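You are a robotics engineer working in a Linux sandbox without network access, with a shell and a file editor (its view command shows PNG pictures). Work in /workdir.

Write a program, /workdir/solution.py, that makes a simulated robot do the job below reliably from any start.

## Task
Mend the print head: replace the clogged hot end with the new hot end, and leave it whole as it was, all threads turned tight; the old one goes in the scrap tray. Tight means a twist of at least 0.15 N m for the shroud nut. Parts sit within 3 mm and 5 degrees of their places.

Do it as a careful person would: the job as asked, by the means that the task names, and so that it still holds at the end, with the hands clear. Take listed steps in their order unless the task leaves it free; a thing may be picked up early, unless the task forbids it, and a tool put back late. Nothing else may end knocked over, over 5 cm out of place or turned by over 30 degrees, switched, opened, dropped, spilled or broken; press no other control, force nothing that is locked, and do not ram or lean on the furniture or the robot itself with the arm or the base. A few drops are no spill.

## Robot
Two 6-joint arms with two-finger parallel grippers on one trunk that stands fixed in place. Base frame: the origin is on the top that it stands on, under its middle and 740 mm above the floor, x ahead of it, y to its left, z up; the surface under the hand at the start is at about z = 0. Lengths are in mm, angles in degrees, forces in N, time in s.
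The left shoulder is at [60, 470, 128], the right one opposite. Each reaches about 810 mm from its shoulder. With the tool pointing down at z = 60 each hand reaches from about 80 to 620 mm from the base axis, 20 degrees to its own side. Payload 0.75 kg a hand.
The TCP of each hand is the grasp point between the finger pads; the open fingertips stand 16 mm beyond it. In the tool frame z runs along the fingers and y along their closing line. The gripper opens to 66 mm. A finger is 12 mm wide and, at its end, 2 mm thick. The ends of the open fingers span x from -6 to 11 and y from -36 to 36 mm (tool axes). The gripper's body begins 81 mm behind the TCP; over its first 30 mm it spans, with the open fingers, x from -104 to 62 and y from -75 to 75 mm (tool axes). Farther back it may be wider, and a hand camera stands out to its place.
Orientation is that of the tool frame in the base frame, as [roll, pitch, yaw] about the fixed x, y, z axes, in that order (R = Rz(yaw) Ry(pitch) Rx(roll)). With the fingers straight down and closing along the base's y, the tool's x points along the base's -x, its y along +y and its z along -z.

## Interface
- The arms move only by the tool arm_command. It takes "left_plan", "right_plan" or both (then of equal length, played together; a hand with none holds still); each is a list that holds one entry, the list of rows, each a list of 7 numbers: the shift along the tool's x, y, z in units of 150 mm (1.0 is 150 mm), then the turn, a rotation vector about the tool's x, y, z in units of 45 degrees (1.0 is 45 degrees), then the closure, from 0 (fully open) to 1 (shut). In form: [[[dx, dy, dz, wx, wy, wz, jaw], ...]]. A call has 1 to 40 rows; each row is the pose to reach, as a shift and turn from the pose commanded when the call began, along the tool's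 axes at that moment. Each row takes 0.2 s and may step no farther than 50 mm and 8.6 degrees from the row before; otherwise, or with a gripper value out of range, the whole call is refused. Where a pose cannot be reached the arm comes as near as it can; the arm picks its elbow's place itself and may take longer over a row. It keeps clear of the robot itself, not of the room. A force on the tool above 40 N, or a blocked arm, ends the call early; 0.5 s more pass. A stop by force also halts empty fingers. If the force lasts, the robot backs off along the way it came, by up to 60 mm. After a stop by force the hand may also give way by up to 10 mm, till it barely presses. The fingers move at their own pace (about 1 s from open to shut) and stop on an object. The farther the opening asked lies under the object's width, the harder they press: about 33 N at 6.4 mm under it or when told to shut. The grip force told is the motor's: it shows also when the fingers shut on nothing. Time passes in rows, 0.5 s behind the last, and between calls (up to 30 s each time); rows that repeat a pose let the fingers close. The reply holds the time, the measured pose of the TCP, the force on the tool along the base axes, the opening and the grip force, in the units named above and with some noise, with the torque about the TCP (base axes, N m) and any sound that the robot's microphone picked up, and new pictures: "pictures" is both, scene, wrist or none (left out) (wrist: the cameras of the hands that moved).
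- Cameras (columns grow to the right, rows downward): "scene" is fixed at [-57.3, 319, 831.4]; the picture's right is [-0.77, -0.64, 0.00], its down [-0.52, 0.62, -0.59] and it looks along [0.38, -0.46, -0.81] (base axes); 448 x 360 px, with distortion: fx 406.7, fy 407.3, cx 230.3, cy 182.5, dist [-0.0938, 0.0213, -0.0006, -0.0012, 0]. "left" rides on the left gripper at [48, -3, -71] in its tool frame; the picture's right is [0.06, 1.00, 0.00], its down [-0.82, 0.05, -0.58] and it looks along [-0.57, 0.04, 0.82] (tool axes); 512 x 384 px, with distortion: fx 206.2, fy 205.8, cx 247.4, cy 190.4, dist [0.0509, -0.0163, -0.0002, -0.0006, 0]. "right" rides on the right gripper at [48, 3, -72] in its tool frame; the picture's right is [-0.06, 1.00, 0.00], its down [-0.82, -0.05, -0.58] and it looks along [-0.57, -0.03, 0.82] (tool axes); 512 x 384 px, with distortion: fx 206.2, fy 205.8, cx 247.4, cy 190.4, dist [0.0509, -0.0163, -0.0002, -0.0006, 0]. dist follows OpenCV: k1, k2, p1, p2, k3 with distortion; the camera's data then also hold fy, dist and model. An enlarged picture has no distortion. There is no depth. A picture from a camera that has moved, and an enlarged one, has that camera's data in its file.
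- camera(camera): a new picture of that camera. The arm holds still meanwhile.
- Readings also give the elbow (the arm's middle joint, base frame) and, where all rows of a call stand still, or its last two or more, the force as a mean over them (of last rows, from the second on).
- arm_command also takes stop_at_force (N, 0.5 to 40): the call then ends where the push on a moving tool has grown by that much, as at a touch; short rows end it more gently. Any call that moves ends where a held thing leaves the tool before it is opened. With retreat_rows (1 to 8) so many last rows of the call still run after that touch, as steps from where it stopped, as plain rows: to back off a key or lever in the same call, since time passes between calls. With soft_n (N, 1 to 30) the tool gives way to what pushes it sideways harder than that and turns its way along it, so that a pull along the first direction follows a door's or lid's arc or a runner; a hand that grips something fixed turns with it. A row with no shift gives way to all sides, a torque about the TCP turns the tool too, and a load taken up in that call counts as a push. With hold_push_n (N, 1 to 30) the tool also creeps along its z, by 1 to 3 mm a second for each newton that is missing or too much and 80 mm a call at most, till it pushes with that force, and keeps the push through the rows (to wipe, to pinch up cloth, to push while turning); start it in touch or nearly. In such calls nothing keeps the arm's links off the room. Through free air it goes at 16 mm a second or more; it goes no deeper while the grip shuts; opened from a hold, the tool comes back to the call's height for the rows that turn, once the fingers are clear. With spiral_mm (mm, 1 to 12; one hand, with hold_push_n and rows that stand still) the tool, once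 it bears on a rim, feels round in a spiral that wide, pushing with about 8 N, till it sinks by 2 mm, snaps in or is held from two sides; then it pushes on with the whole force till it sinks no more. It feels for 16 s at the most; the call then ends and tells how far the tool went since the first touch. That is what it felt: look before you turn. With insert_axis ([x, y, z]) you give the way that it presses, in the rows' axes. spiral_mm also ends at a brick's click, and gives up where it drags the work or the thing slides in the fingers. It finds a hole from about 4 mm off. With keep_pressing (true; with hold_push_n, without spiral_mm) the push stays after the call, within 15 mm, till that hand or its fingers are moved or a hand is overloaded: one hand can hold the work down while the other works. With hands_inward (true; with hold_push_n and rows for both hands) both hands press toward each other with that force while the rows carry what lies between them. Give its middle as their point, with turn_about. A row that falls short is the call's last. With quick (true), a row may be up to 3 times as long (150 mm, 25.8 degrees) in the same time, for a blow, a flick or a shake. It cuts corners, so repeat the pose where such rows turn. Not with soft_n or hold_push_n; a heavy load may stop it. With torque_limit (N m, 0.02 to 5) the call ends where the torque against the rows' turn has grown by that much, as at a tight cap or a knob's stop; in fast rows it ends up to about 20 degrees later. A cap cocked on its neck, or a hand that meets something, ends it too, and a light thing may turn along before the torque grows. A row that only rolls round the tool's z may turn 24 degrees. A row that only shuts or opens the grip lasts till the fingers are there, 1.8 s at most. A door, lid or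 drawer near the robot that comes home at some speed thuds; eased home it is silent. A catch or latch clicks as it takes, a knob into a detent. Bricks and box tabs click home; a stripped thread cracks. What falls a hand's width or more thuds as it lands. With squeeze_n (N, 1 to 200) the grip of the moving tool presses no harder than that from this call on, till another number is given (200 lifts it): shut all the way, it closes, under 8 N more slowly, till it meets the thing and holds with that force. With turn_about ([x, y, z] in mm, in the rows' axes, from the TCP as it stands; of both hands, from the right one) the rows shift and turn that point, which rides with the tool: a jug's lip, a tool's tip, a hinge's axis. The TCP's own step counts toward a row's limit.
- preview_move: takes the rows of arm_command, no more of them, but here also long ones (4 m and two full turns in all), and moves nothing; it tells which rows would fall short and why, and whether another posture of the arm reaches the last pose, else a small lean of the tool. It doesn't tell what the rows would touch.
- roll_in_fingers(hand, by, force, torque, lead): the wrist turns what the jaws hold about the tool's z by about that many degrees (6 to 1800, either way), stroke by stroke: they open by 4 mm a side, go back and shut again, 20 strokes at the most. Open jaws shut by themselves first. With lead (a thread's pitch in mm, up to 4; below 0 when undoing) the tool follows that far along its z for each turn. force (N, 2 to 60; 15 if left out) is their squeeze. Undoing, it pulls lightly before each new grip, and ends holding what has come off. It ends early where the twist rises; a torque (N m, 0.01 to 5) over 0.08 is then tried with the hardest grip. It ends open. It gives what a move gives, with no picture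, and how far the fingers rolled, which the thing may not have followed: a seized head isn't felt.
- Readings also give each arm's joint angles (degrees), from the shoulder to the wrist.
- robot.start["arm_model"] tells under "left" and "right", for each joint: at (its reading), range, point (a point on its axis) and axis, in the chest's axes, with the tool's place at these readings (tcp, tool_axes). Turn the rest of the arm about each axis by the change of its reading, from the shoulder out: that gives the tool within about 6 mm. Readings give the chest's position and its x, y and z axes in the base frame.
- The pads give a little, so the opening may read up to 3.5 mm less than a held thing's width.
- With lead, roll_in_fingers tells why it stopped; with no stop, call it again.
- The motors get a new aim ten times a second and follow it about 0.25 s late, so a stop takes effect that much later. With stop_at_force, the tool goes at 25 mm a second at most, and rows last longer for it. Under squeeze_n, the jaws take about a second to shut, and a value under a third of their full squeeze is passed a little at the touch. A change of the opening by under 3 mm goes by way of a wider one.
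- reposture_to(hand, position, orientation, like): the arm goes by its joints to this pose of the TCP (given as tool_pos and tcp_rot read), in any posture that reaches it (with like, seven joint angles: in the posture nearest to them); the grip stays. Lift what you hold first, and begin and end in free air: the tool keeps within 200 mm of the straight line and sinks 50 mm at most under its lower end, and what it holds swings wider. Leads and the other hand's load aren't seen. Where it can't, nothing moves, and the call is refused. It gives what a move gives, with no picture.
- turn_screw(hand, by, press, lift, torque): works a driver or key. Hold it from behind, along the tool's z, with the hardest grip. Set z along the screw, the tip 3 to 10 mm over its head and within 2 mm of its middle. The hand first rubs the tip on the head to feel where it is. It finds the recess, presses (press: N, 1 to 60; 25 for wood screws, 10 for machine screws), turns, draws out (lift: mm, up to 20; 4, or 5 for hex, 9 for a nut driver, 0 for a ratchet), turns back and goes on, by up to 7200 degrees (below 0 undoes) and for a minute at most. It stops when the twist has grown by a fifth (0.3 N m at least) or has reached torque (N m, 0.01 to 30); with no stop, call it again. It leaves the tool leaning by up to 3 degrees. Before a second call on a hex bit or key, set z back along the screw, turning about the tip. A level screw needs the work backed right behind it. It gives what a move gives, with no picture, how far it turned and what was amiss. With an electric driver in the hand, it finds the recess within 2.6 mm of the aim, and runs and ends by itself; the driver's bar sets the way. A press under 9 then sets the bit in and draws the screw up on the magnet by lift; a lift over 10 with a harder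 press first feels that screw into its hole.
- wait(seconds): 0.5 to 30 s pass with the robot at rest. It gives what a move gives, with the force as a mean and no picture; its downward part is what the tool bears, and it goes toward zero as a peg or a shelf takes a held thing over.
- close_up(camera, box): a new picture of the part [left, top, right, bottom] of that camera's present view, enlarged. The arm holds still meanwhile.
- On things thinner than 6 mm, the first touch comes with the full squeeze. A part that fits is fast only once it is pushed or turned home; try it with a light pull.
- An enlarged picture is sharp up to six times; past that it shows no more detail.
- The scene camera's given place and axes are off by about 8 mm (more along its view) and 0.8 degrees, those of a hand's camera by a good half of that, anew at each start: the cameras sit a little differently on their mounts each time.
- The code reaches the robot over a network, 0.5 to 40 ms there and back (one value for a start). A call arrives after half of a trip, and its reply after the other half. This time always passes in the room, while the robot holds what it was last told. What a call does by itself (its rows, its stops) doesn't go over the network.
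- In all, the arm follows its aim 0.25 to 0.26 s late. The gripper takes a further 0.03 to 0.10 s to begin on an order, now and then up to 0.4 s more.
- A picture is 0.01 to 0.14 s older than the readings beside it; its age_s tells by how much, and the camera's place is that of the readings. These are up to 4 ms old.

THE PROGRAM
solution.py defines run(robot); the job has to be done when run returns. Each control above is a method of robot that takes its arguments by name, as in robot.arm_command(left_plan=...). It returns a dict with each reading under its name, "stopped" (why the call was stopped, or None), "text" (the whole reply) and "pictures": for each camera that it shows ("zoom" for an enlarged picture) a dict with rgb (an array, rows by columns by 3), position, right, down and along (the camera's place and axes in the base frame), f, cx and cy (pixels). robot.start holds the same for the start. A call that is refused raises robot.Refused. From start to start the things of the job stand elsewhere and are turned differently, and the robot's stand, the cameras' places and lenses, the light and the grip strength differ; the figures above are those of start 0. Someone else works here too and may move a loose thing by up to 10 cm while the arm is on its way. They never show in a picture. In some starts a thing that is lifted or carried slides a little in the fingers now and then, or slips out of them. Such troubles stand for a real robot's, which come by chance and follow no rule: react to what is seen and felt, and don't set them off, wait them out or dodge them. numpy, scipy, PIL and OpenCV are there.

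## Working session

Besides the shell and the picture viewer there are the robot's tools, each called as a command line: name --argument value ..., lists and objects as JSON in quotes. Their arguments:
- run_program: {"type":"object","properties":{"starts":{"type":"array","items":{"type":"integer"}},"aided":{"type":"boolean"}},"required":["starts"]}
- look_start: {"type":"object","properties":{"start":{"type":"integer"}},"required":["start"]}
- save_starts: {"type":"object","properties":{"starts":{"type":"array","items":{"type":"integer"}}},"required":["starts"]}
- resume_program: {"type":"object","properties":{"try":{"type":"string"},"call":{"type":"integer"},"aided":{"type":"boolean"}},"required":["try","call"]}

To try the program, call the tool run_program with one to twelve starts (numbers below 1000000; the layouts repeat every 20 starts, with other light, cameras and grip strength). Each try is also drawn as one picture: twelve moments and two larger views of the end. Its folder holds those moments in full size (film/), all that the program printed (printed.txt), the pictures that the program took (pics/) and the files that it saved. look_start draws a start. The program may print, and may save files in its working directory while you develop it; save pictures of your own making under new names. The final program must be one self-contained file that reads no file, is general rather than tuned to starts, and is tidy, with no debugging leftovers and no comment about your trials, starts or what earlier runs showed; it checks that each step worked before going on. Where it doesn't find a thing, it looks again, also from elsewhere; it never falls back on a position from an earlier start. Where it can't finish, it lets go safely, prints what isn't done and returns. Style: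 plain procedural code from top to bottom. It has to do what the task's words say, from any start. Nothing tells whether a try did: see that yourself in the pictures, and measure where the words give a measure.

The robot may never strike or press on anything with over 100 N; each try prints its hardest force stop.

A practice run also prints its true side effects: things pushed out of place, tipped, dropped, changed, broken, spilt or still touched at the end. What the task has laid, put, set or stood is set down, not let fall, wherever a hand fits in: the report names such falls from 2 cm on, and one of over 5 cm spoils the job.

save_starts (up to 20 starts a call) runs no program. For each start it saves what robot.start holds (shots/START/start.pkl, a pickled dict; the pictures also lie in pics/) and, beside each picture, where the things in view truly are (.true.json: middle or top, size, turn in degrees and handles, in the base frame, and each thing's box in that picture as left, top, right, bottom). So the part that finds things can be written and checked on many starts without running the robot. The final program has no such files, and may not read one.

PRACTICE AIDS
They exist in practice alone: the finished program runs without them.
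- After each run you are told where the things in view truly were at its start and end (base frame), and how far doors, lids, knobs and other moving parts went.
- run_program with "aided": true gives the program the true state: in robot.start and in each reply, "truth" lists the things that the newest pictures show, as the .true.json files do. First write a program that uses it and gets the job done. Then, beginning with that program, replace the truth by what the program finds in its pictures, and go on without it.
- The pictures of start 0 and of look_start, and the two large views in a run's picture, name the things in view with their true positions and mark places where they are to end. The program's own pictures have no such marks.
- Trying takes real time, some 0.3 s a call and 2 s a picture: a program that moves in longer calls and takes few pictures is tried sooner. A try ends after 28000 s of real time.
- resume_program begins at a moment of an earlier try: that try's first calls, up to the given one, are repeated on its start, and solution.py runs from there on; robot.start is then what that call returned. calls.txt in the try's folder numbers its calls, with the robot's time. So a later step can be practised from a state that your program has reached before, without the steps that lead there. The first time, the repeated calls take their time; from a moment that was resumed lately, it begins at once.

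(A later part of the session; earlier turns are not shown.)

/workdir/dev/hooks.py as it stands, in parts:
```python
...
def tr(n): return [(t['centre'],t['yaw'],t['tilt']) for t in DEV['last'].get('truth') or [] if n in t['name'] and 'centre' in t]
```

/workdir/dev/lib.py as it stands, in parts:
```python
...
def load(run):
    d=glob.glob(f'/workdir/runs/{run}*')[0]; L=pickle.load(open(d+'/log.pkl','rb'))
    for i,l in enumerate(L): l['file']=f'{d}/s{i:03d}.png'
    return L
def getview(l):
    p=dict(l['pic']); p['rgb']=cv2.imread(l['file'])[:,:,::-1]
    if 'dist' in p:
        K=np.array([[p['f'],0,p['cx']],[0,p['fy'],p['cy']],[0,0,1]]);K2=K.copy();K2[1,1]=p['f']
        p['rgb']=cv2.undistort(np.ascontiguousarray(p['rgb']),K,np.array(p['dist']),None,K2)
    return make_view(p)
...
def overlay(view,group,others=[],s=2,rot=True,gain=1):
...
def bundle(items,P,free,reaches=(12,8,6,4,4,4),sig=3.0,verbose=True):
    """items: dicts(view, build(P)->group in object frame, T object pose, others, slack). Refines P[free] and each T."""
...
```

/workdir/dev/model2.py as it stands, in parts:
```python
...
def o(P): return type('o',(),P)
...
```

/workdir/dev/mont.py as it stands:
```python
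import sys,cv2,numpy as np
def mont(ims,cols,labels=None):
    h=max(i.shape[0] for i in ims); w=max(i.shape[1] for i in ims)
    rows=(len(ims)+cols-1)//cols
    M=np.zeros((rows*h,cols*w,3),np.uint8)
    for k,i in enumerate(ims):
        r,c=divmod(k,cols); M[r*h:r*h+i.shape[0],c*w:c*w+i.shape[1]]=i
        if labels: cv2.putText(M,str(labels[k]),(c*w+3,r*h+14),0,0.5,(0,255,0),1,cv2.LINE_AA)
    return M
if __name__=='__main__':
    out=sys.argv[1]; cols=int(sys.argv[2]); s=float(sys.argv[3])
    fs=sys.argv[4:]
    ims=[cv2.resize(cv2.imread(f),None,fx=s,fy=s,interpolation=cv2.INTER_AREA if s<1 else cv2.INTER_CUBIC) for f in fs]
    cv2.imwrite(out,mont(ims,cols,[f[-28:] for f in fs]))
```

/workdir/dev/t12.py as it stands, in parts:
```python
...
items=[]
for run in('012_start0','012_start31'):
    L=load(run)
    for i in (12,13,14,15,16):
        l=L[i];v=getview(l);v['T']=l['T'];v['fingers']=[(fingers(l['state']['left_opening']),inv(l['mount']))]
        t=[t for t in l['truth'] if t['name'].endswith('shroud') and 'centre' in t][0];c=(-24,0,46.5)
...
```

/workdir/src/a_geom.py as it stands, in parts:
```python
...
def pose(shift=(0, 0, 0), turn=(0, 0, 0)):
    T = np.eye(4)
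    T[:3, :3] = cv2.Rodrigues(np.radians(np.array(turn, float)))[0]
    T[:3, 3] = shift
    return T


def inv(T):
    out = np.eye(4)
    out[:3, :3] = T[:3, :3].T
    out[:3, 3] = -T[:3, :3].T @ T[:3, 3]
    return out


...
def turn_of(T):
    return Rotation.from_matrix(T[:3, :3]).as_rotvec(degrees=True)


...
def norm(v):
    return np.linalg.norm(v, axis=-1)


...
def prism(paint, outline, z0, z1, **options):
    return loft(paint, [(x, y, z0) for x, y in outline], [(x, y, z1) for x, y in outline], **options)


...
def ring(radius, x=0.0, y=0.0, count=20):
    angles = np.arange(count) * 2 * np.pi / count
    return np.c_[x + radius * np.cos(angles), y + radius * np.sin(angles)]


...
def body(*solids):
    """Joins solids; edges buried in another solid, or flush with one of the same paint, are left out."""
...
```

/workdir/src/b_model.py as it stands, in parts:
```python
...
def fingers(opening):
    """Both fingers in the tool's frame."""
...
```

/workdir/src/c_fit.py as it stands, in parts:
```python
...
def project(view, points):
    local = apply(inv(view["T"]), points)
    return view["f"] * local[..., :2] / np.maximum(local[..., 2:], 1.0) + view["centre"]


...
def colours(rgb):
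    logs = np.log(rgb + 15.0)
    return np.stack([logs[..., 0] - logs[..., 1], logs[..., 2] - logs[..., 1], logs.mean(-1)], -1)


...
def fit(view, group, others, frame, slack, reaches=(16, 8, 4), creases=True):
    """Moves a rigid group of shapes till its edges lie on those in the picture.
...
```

View /workdir/dev/m1.png

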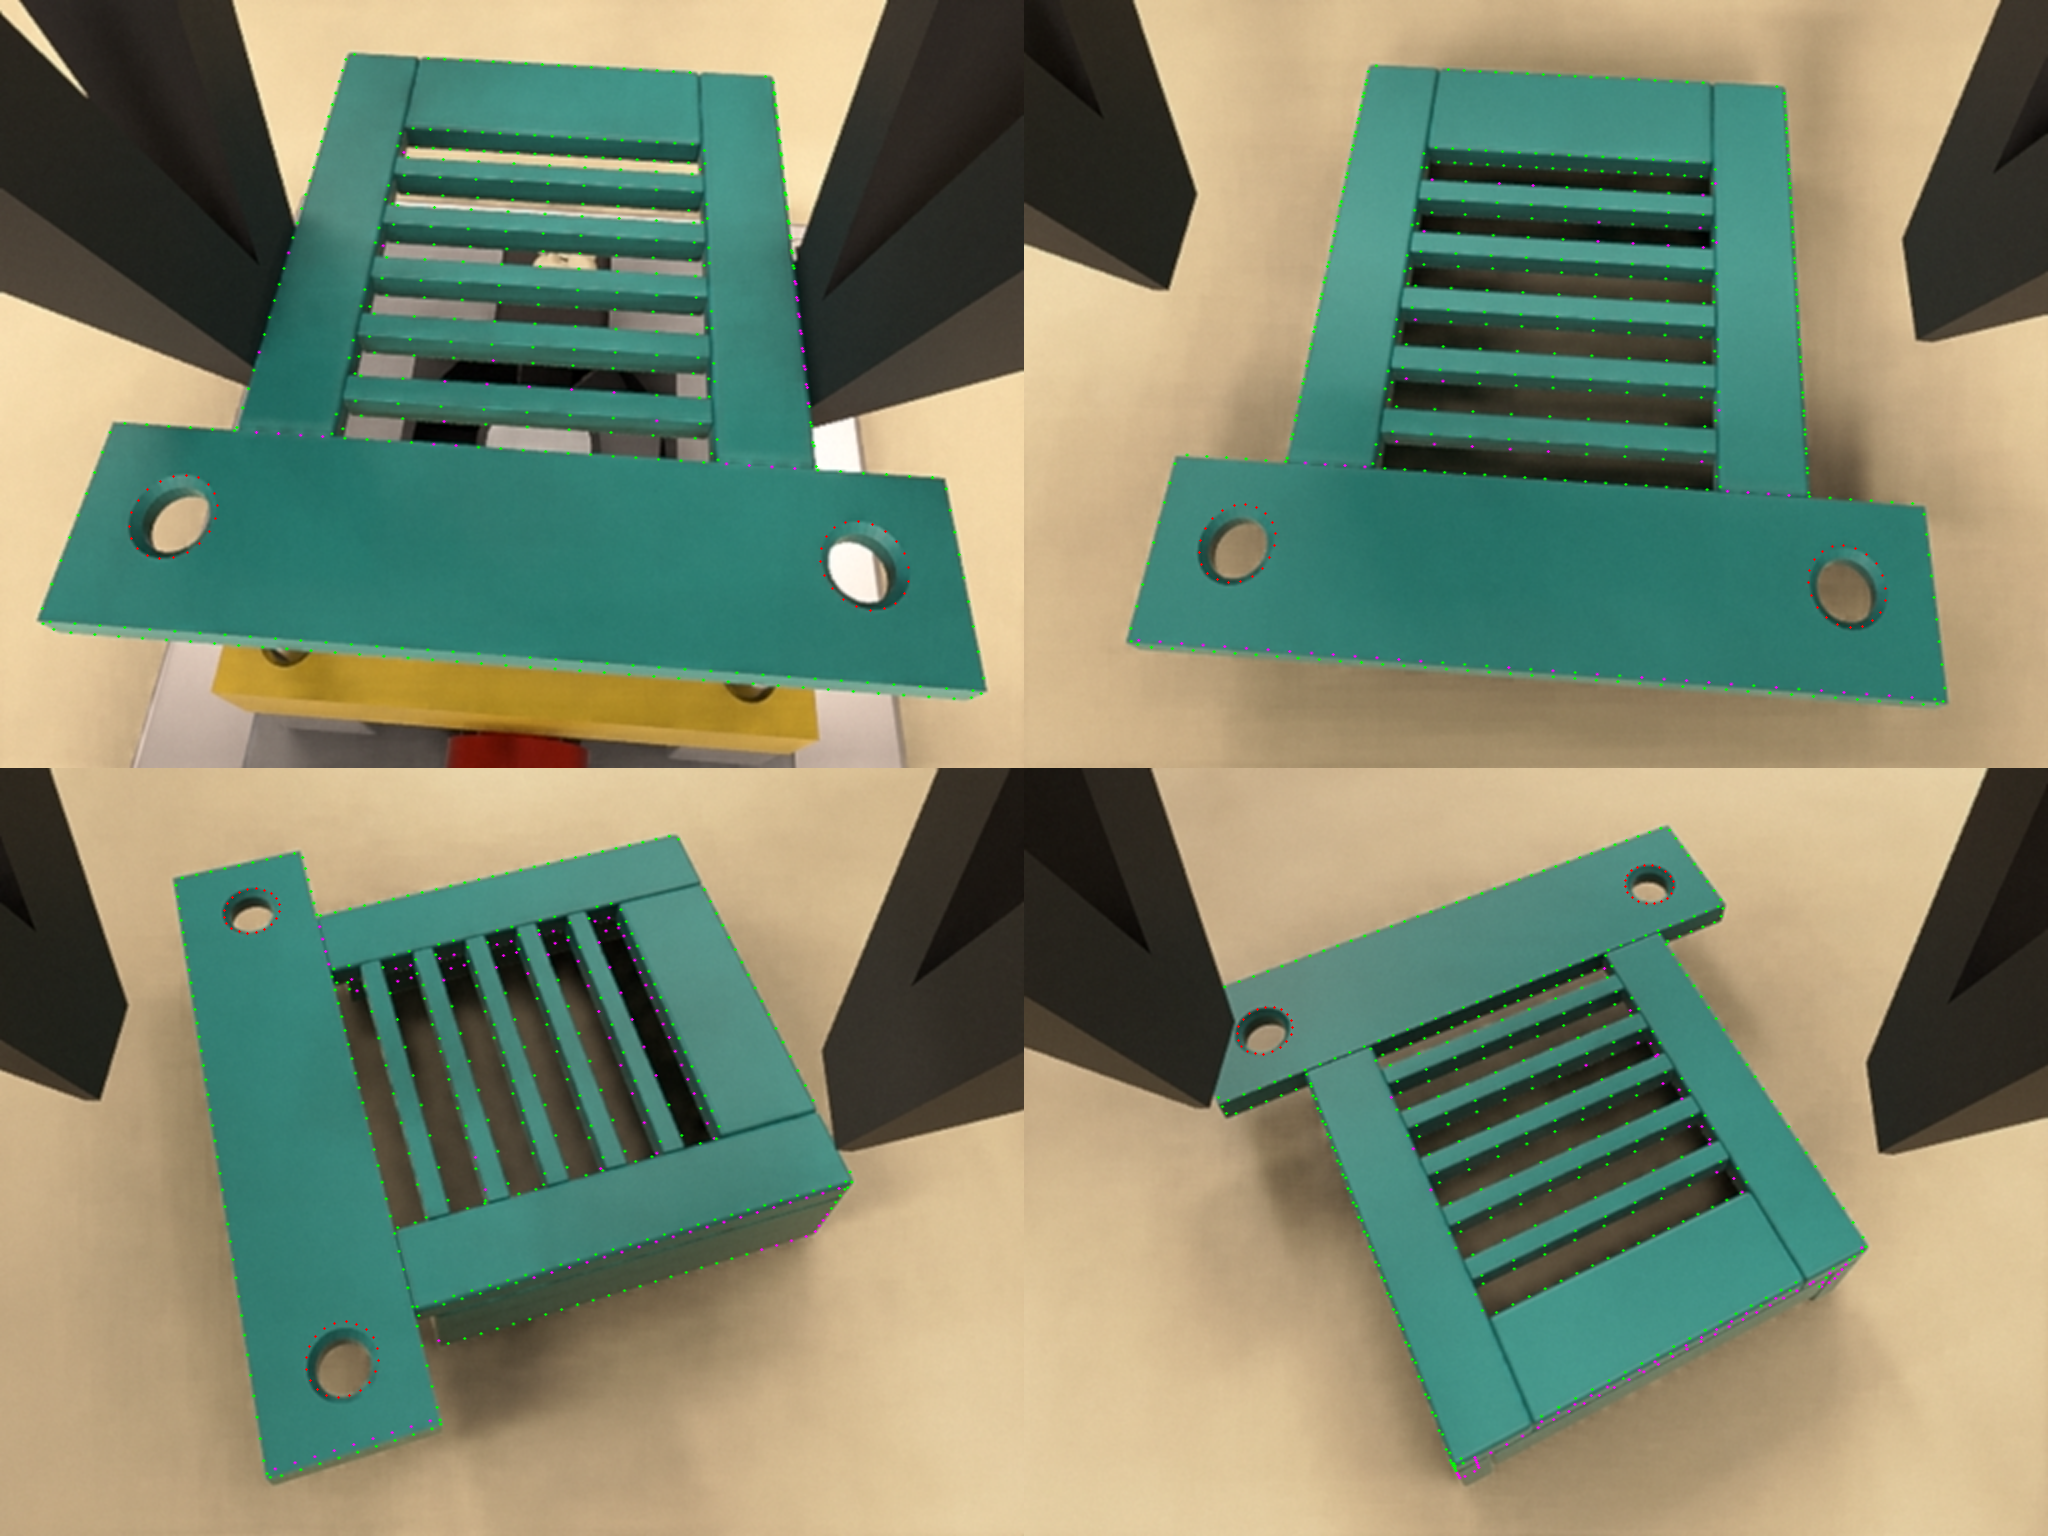

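```bash
cd /workdir && cat > dev/t13.py <<'E'
from model2 import *
P=dict(r=10.44,a=.43,z0=4,z1=14,b=4.4,bz=14.1,c=7,h=2.8,hz=13.5)
def nut(P):
    p=o(P);a=np.arange(48)*2*np.pi/48
    return [(body(prism('orange',ring(p.r+p.a*np.cos(8*a),count=48),p.z0,p.z1),prism('brass',ring(p.b),p.bz,p.bz+.02),prism('orange',ring(p.c),0,p.z0+.1)),I)]
items=[]
for run in('012_start0','012_start31'):
    L=load(run)
    for i in (4,5,8,9,10):
        l=L[i];v=getview(l);v['T']=l['T'];v['fingers']=[(fingers(l['state']['left_opening']+1),inv(l['mount']))]
        t=min([t for t in l['truth'] if t['name'].endswith('nut')],key=lambda t:norm(project(v,t['centre'])-(256,192)));c=(0,0,7)
        T=pose(t['centre'],(0,0,t['yaw']+90))@pose(-np.array(c))
        best=max([(fit(v,[(s,T@pose(turn=(0,0,y))) for s,X in nut(P)],[],T@pose(c),[2,2,2,.5,.5,10],(44,24,10,5)),y) for y in(0,15,30)],key=lambda r:r[0][1])
        T2=best[0][0]@T@pose(turn=(0,0,best[1]));print(run,i,best[0][1],(inv(T)@T2@pose(c))[:3,3]-c,turn_of(inv(T)@T2))
        items.append(dict(view=v,build=nut,T=T2,T0=T,slack=[3,3,3,.2,.2,50],id=(run,i)))
P2=bundle(items,P,['a','z0','b','bz','c'],reaches=(12,10,8,6,4,4),sig=2.0)
for it in items: print((inv(it['T0'])@it['T']@pose(c))[:3,3]-c,turn_of(inv(it['T0'])@it['T']))
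ims=[overlay(it['view'],[(s,it['T']@T) for s,T in it['build'](P2)]) for it in (items[0],items[4])]
import json
cr=[]
for n in range(40):
    for cam in('right',):
        f=glob.glob(f'shots/{n}/pics/*{cam}.true.json')[0];J=json.load(open(f));J=J if isinstance(J,list) else J['things']
        t=[t for t in J if t['name']=='scrap tray']
        if t and len(cr)<8:
            b=np.array(t[0]['box'])
            if b[0]>0 and b[1]>0 and b[2]<512 and b[3]<384:
                im=cv2.imread(f.replace('.true.json','.png'));cr.append(cv2.resize(cv2.getRectSubPix(im,(170,128),tuple((b[:2]+b[2:])/2)),(512,384),interpolation=cv2.INTER_CUBIC))
cv2.imwrite('dev/m1.png',np.vstack([mont(ims,2),mont(cr[:4],4)]))
E
time python dev/t13.py
```

```text
012_start0 4 0.8285351894597184 [ 0.33 -0.4  -0.54] [-0.6   0.28 -0.27]
012_start0 5 0.8735761468074109 [ 0.51 -1.02 -0.52] [0.34 0.05 0.01]
012_start0 8 0.8584741571807334 [-0.28 -0.09 -0.87] [-0.99  0.05  0.87]
012_start0 9 0.8893679294615322 [ 0.75 -1.35 -0.09] [ 0.37 -0.08 45.45]
012_start0 10 0.8607650295135862 [ 1.41 -0.94 -0.06] [ 0.09 -0.3  45.07]
012_start31 4 0.821597331751081 [-0.08  0.49  0.36] [-0.81  0.18  1.49]
012_start31 5 0.8755575632694899 [-0.58 -0.95  0.49] [0.31 0.07 0.35]
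012_start31 8 0.8035212429430477 [ 0.1  -0.13 -0.19] [-0.93  0.13  0.17]
012_start31 9 0.8719282047791409 [-0.05 -0.32  0.54] [ 0.09  0.13 -0.04]
012_start31 10 0.9147306042141452 [ 0.15 -0.22  0.47] [ 0.02 -0.3  -0.43]
a=0.45, z0=4.79, b=4.44, bz=14.40, c=7.00
sd [0.01 0.08 0.01 0.04 2.  ]
share [0.81 0.88 0.84 0.89 0.87 0.82 0.87 0.78 0.88 0.93]
rms [0.68 0.47 0.55 0.42 0.48 0.62 0.5  0.56 0.47 0.39]
[ 0.26 -0.98  0.08] [ 0.08  0.01 -1.08]
[ 0.48 -1.34 -0.08] [ 0.04  0.01 -0.36]
[-0.35 -0.69 -0.18] [0.08 0.01 0.33]
[ 0.72 -1.64  0.28] [ 0.02 -0.03 45.19]
[ 1.   -1.07  0.51] [-0.01 -0.07 45.23]
[-0.17 -0.09  1.01] [0.04 0.01 0.52]
[-0.62 -1.22  0.87] [0.02 0.02 0.2 ]
[-0.02 -0.67  0.47] [-0.   -0.06 -0.23]
[-0.08 -0.6   0.93] [-0.04  0.01 -0.35]
[-0.23 -0.28  0.97] [ 0.   -0.01 -0.24]Traceback (most recent call last):
  File "/workdir/dev/t13.py", line 26, in <module>
    b=np.array(t[0]['box'])
               ~~~~^^^^^^^
KeyError: 'box'

real	0m2.429s
user	0m2.487s
sys	0m0.120s
```

View /workdir/dev/m1.png

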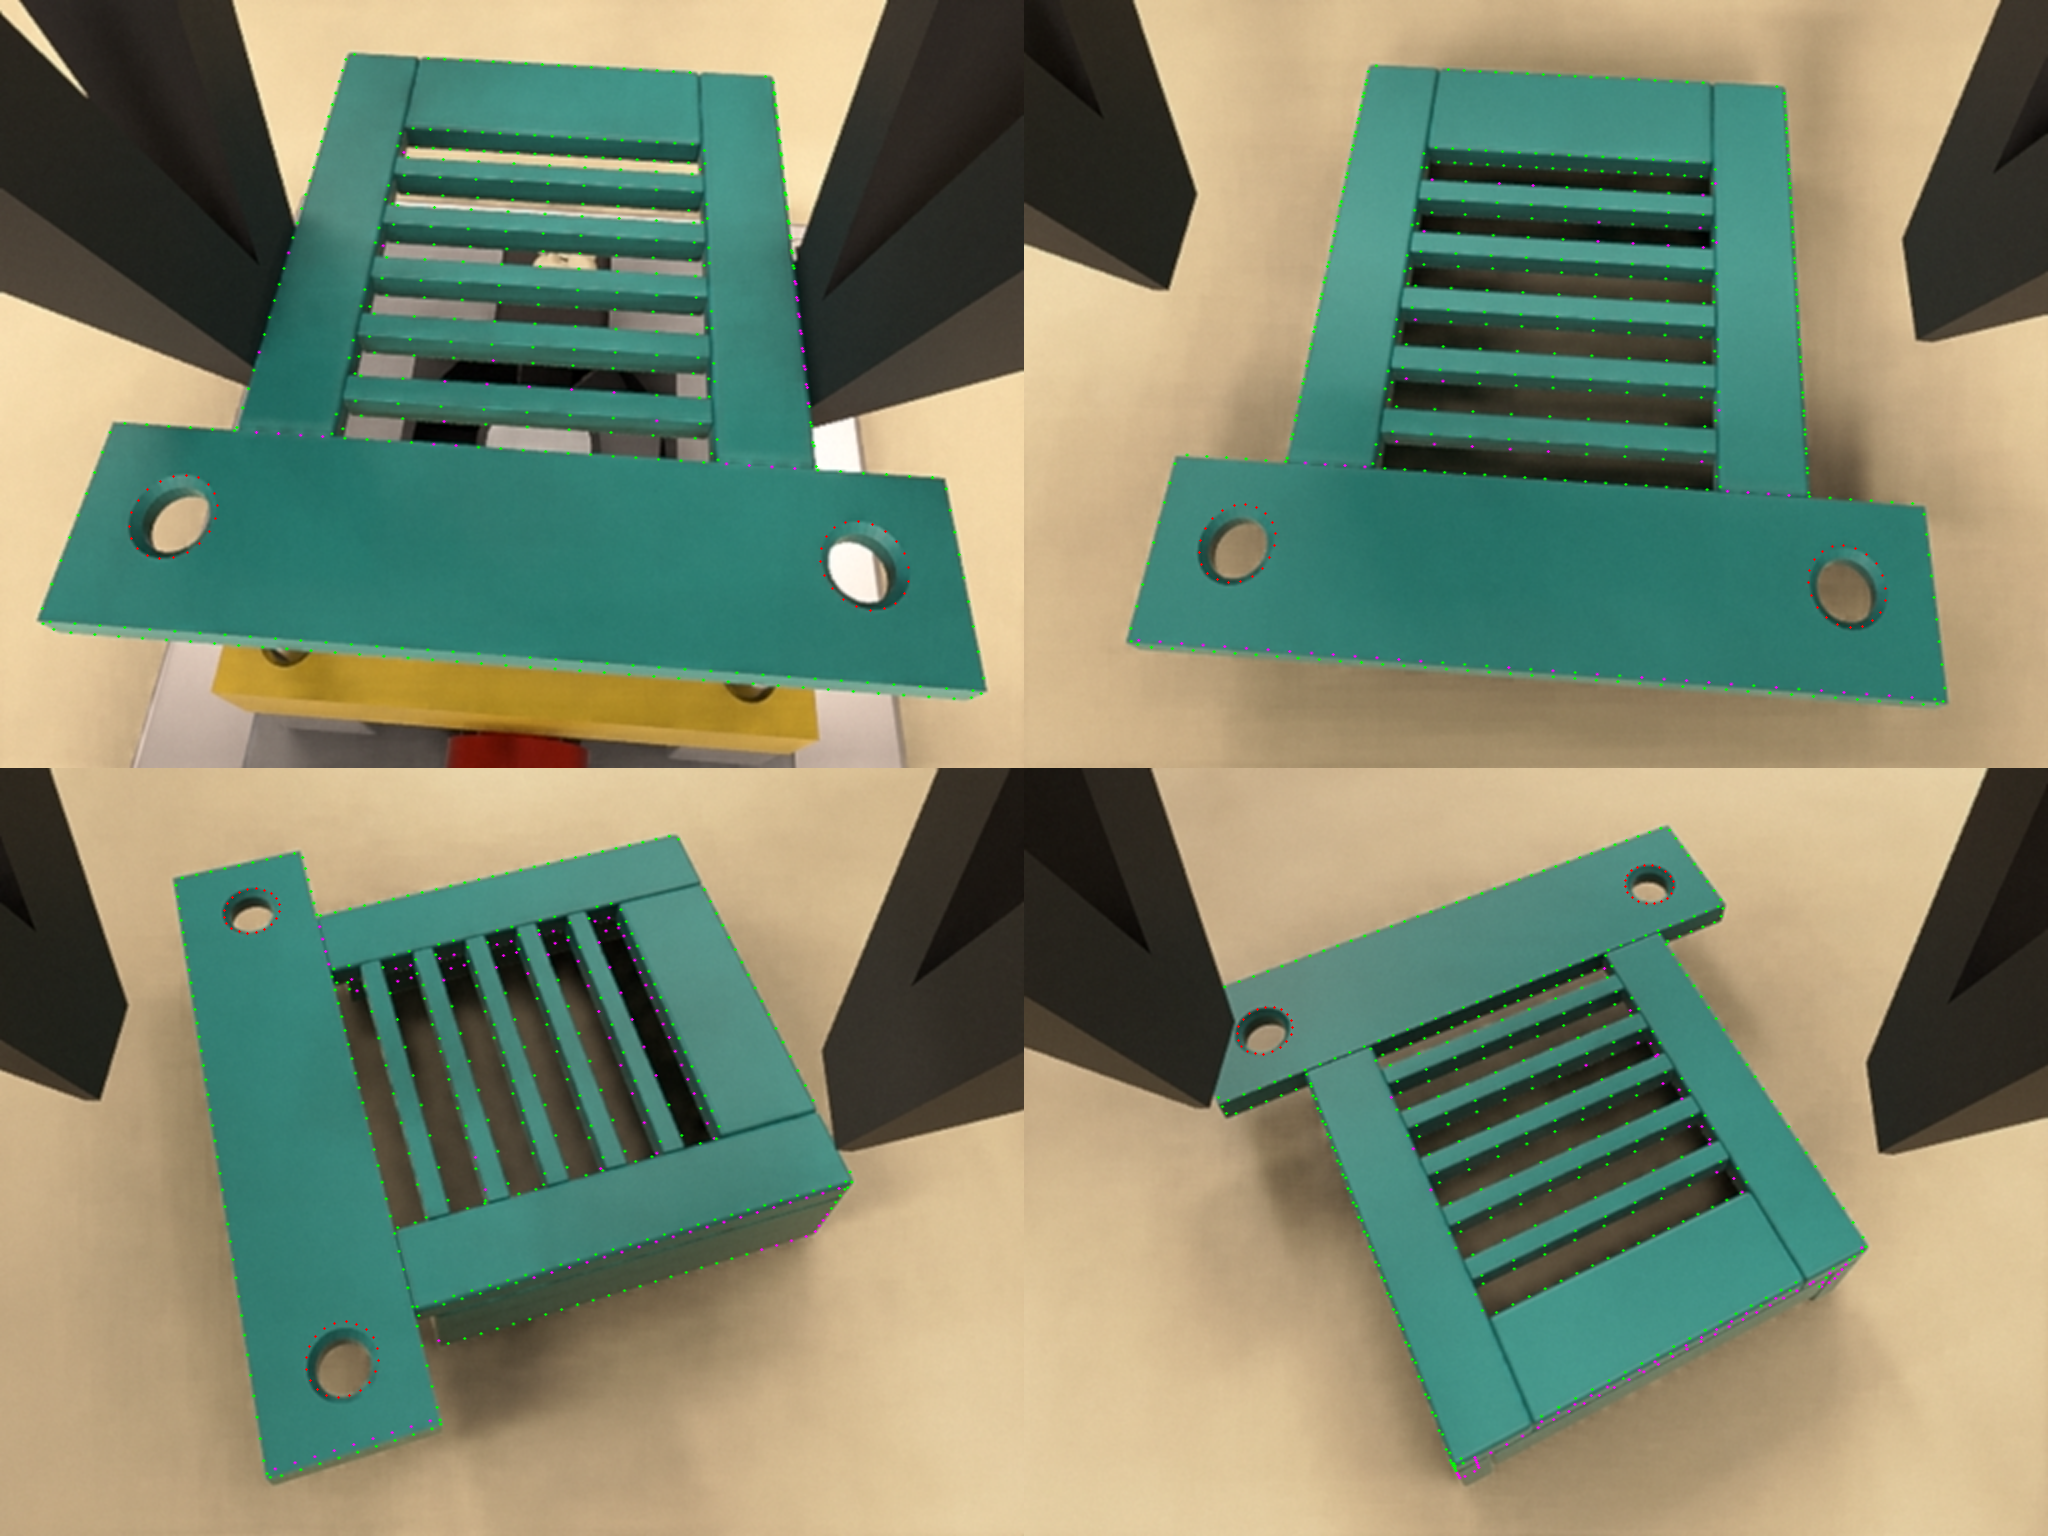

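```bash
cd /workdir && sed -i "s/if t\['name'\]=='scrap tray'\]/if t['name']=='scrap tray' and 'box' in t]/" dev/t13.py && sed -i "s/^cv2.imwrite('dev\/m1.png',\(.*\))$/cv2.imwrite('dev\/m1.png',cv2.resize(\1,None,fx=.7,fy=.7,interpolation=cv2.INTER_AREA))/" dev/t13.py && python dev/t13.py >/dev/null
```

```text
(no output)
```

View /workdir/dev/m1.png

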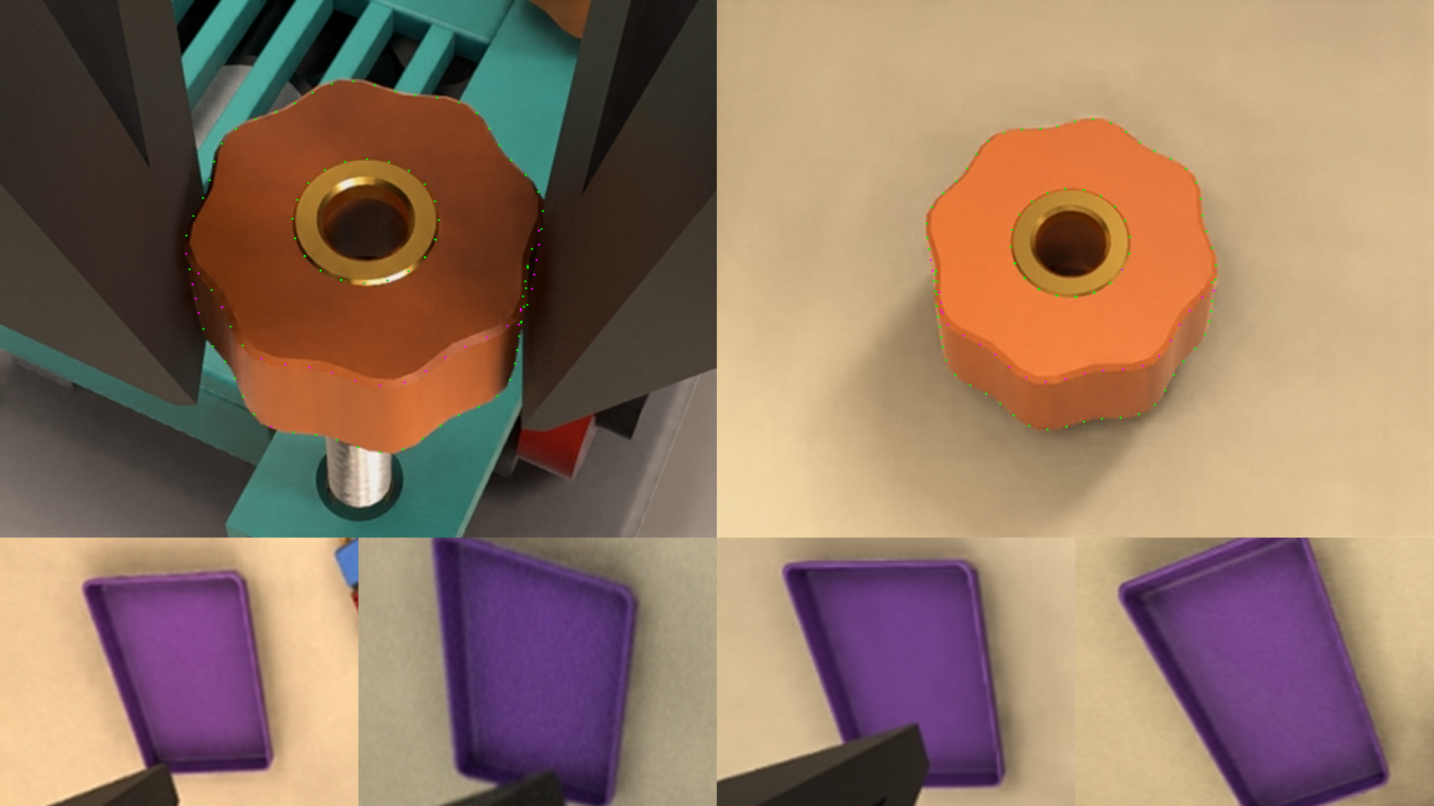

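```bash
cd /workdir && cat > dev/t14.py <<'E'
from lib import *
import json
def truth(n):
    out={}
    for f in glob.glob(f'shots/{n}/pics/*.true.json'):
        J=json.load(open(f));J=J if isinstance(J,list) else J['things']
        for t in J: out[t['name']]=t
    return out
if __name__=='__main__':
  for n in range(20):
    t=truth(n);t.update(truth(n+20));L=t['leaflet'];e=t['new hot end'];h=t['neck clamp'];tr=t['scrap tray']
    d=np.array([np.cos(np.radians(L['yaw']+90)),np.sin(np.radians(L['yaw']+90))])
    foot=lambda p:(np.array(L['centre'][:2])-p[:2])@d-96.5
    R=lambda p:(int(np.hypot(p[0]-60,p[1]-470)),int(np.hypot(p[0]-60,p[1]+470)))
    print(n,'head',h['centre'][:2],'leaf',L['centre'][:2],L['yaw'],'foot-head',int(foot(np.array(h['centre']))),'| new',e['centre'][:2],e['yaw'],'foot',int(foot(np.array(e['centre']))),R(e['centre']),'| tray',tr['centre'][:2],tr['yaw'],R(tr['centre']))
  for run in('012_start0','012_start31'):
    L=load(run)
    for i in(1,5,10,14,26,33,44,54):
        v=getview(L[i]);c=colours(v['rgb']);b=np.r_[c[:30].reshape(-1,3)];print(run,i,np.median(b,0))
E
python dev/t14.py; python - <<'E'
import sys;sys.path.insert(0,'dev')
from lib import *
ims=[cv2.imread(glob.glob(f'shots/{n}/pics/*scene.png')[0]) for n in(5,11,17,18,3,12)]
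cv2.imwrite('dev/m1.png',mont(ims,3,[5,11,17,18,3,12]))
E
```

```text
0 head [307.0, 60.0] leaf [566.0, 5.0] -94.0 foot-head 165 | new [399.0, -24.0] 178.0 foot 68 (599, 560) | tray [252.0, -220.0] -117.0 (716, 315)
1 head [307.0, 60.0] leaf [532.0, 133.0] -84.0 foot-head 134 | new [262.0, -40.0] -129.0 foot 190 (548, 475) | tray [183.0, -189.0] 40.0 (670, 306)
2 head [307.0, 60.0] leaf [537.0, 81.0] -91.0 foot-head 133 | new [384.0, -121.0] 152.0 foot 52 (673, 476) | tray [205.0, -148.0] -115.0 (634, 353)
3 head [257.0, 60.0] leaf [516.0, -8.0] -89.0 foot-head 161 | new [354.0, 105.0] -20.0 foot 63 (468, 645) | tray [263.0, -162.0] 163.0 (663, 368)
4 head [357.0, 60.0] leaf [608.0, -16.0] -90.0 foot-head 154 | new [388.0, 203.0] -59.0 foot 123 (422, 748) | tray [341.0, -176.0] -107.0 (704, 406)
5 head [207.0, 60.0] leaf [400.0, 5.0] -94.0 foot-head 99 | new [195.0, -86.0] -82.0 foot 101 (572, 407) | tray [30.0, -167.0] 147.0 (637, 304)
6 head [257.0, 60.0] leaf [511.0, 24.0] -89.0 foot-head 156 | new [329.0, -60.0] -54.0 foot 86 (594, 490) | tray [278.0, -233.0] 153.0 (736, 322)
7 head [357.0, 60.0] leaf [580.0, 44.0] -95.0 foot-head 127 | new [184.0, -41.0] 132.0 foot 290 (525, 446) | tray [262.0, -231.0] -78.0 (729, 312)
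8 head [307.0, 60.0] leaf [544.0, 155.0] -95.0 foot-head 131 | new [279.0, -74.0] -66.0 foot 147 (586, 452) | tray [324.0, -219.0] -91.0 (737, 364)
9 head [307.0, 60.0] leaf [581.0, -48.0] -91.0 foot-head 179 | new [294.0, -63.0] 96.0 foot 190 (582, 469) | tray [226.0, -215.0] -116.0 (704, 304)
10 head [307.0, 60.0] leaf [584.0, 1.0] -91.0 foot-head 181 | new [419.0, 155.0] -5.0 foot 71 (477, 720) | tray [317.0, -275.0] -127.0 (788, 322)
11 head [307.0, 60.0] leaf [527.0, 73.0] -92.0 foot-head 122 | new [381.0, -15.0] -19.0 foot 46 (581, 556) | tray [356.0, -286.0] -103.0 (811, 348)
12 head [357.0, 10.0] leaf [576.0, 39.0] -101.0 foot-head 112 | new [289.0, -122.0] 87.0 foot 154 (634, 416) | tray [352.0, -297.0] -91.0 (820, 339)
13 head [257.0, 60.0] leaf [512.0, 46.0] -91.0 foot-head 158 | new [332.0, -68.0] -119.0 foot 81 (602, 485) | tray [307.0, -206.0] -79.0 (719, 361)
14 head [307.0, 60.0] leaf [566.0, 61.0] -93.0 foot-head 162 | new [318.0, -69.0] 37.0 foot 144 (597, 476) | tray [182.0, -85.0] -173.0 (568, 403)
15 head [257.0, 60.0] leaf [529.0, 84.0] -89.0 foot-head 175 | new [351.0, 27.0] 25.0 foot 82 (530, 575) | tray [189.0, -295.0] -79.0 (775, 217)
16 head [357.0, 60.0] leaf [609.0, -33.0] -89.0 foot-head 153 | new [304.0, -132.0] -121.0 foot 210 (649, 416) | tray [301.0, -278.0] -56.0 (785, 308)
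17 head [357.0, 60.0] leaf [577.0, 139.0] -89.0 foot-head 124 | new [433.0, 62.0] 157.0 foot 48 (552, 649) | tray [155.0, -101.0] -142.0 (578, 381)
18 head [257.0, 10.0] leaf [547.0, 0.0] -90.0 foot-head 193 | new [48.0, -104.0] 173.0 foot 402 (574, 366) | tray [310.0, -160.0] -33.0 (677, 398)
19 head [307.0, 60.0] leaf [524.0, 185.0] -92.0 foot-head 116 | new [125.0, -89.0] -45.0 foot 292 (562, 386) | tray [329.0, -262.0] -85.0 (779, 340)
012_start0 1 [ 0.12 -0.23  5.21]
012_start0 5 [ 0.14 -0.24  5.11]
012_start0 10 [ 0.13 -0.24  5.28]
012_start0 14 [ 0.13 -0.25  5.02]
012_start0 26 [ 0.14 -0.25  4.96]
012_start0 33 [ 0.14 -0.24  5.2 ]
012_start0 44 [ 0.13 -0.24  5.06]
012_start0 54 [ 0.13 -0.24  4.99]
012_start31 1 [ 0.12 -0.29  5.24]
012_start31 5 [ 0.13 -0.32  5.02]
012_start31 10 [ 0.12 -0.3   5.14]
012_start31 14 [ 0.12 -0.31  4.82]
012_start31 26 [ 0.12 -0.31  5.  ]
012_start31 33 [ 0.12 -0.31  5.16]
012_start31 44 [ 0.12 -0.31  4.93]
012_start31 54 [ 0.13 -0.32  5.05]
```

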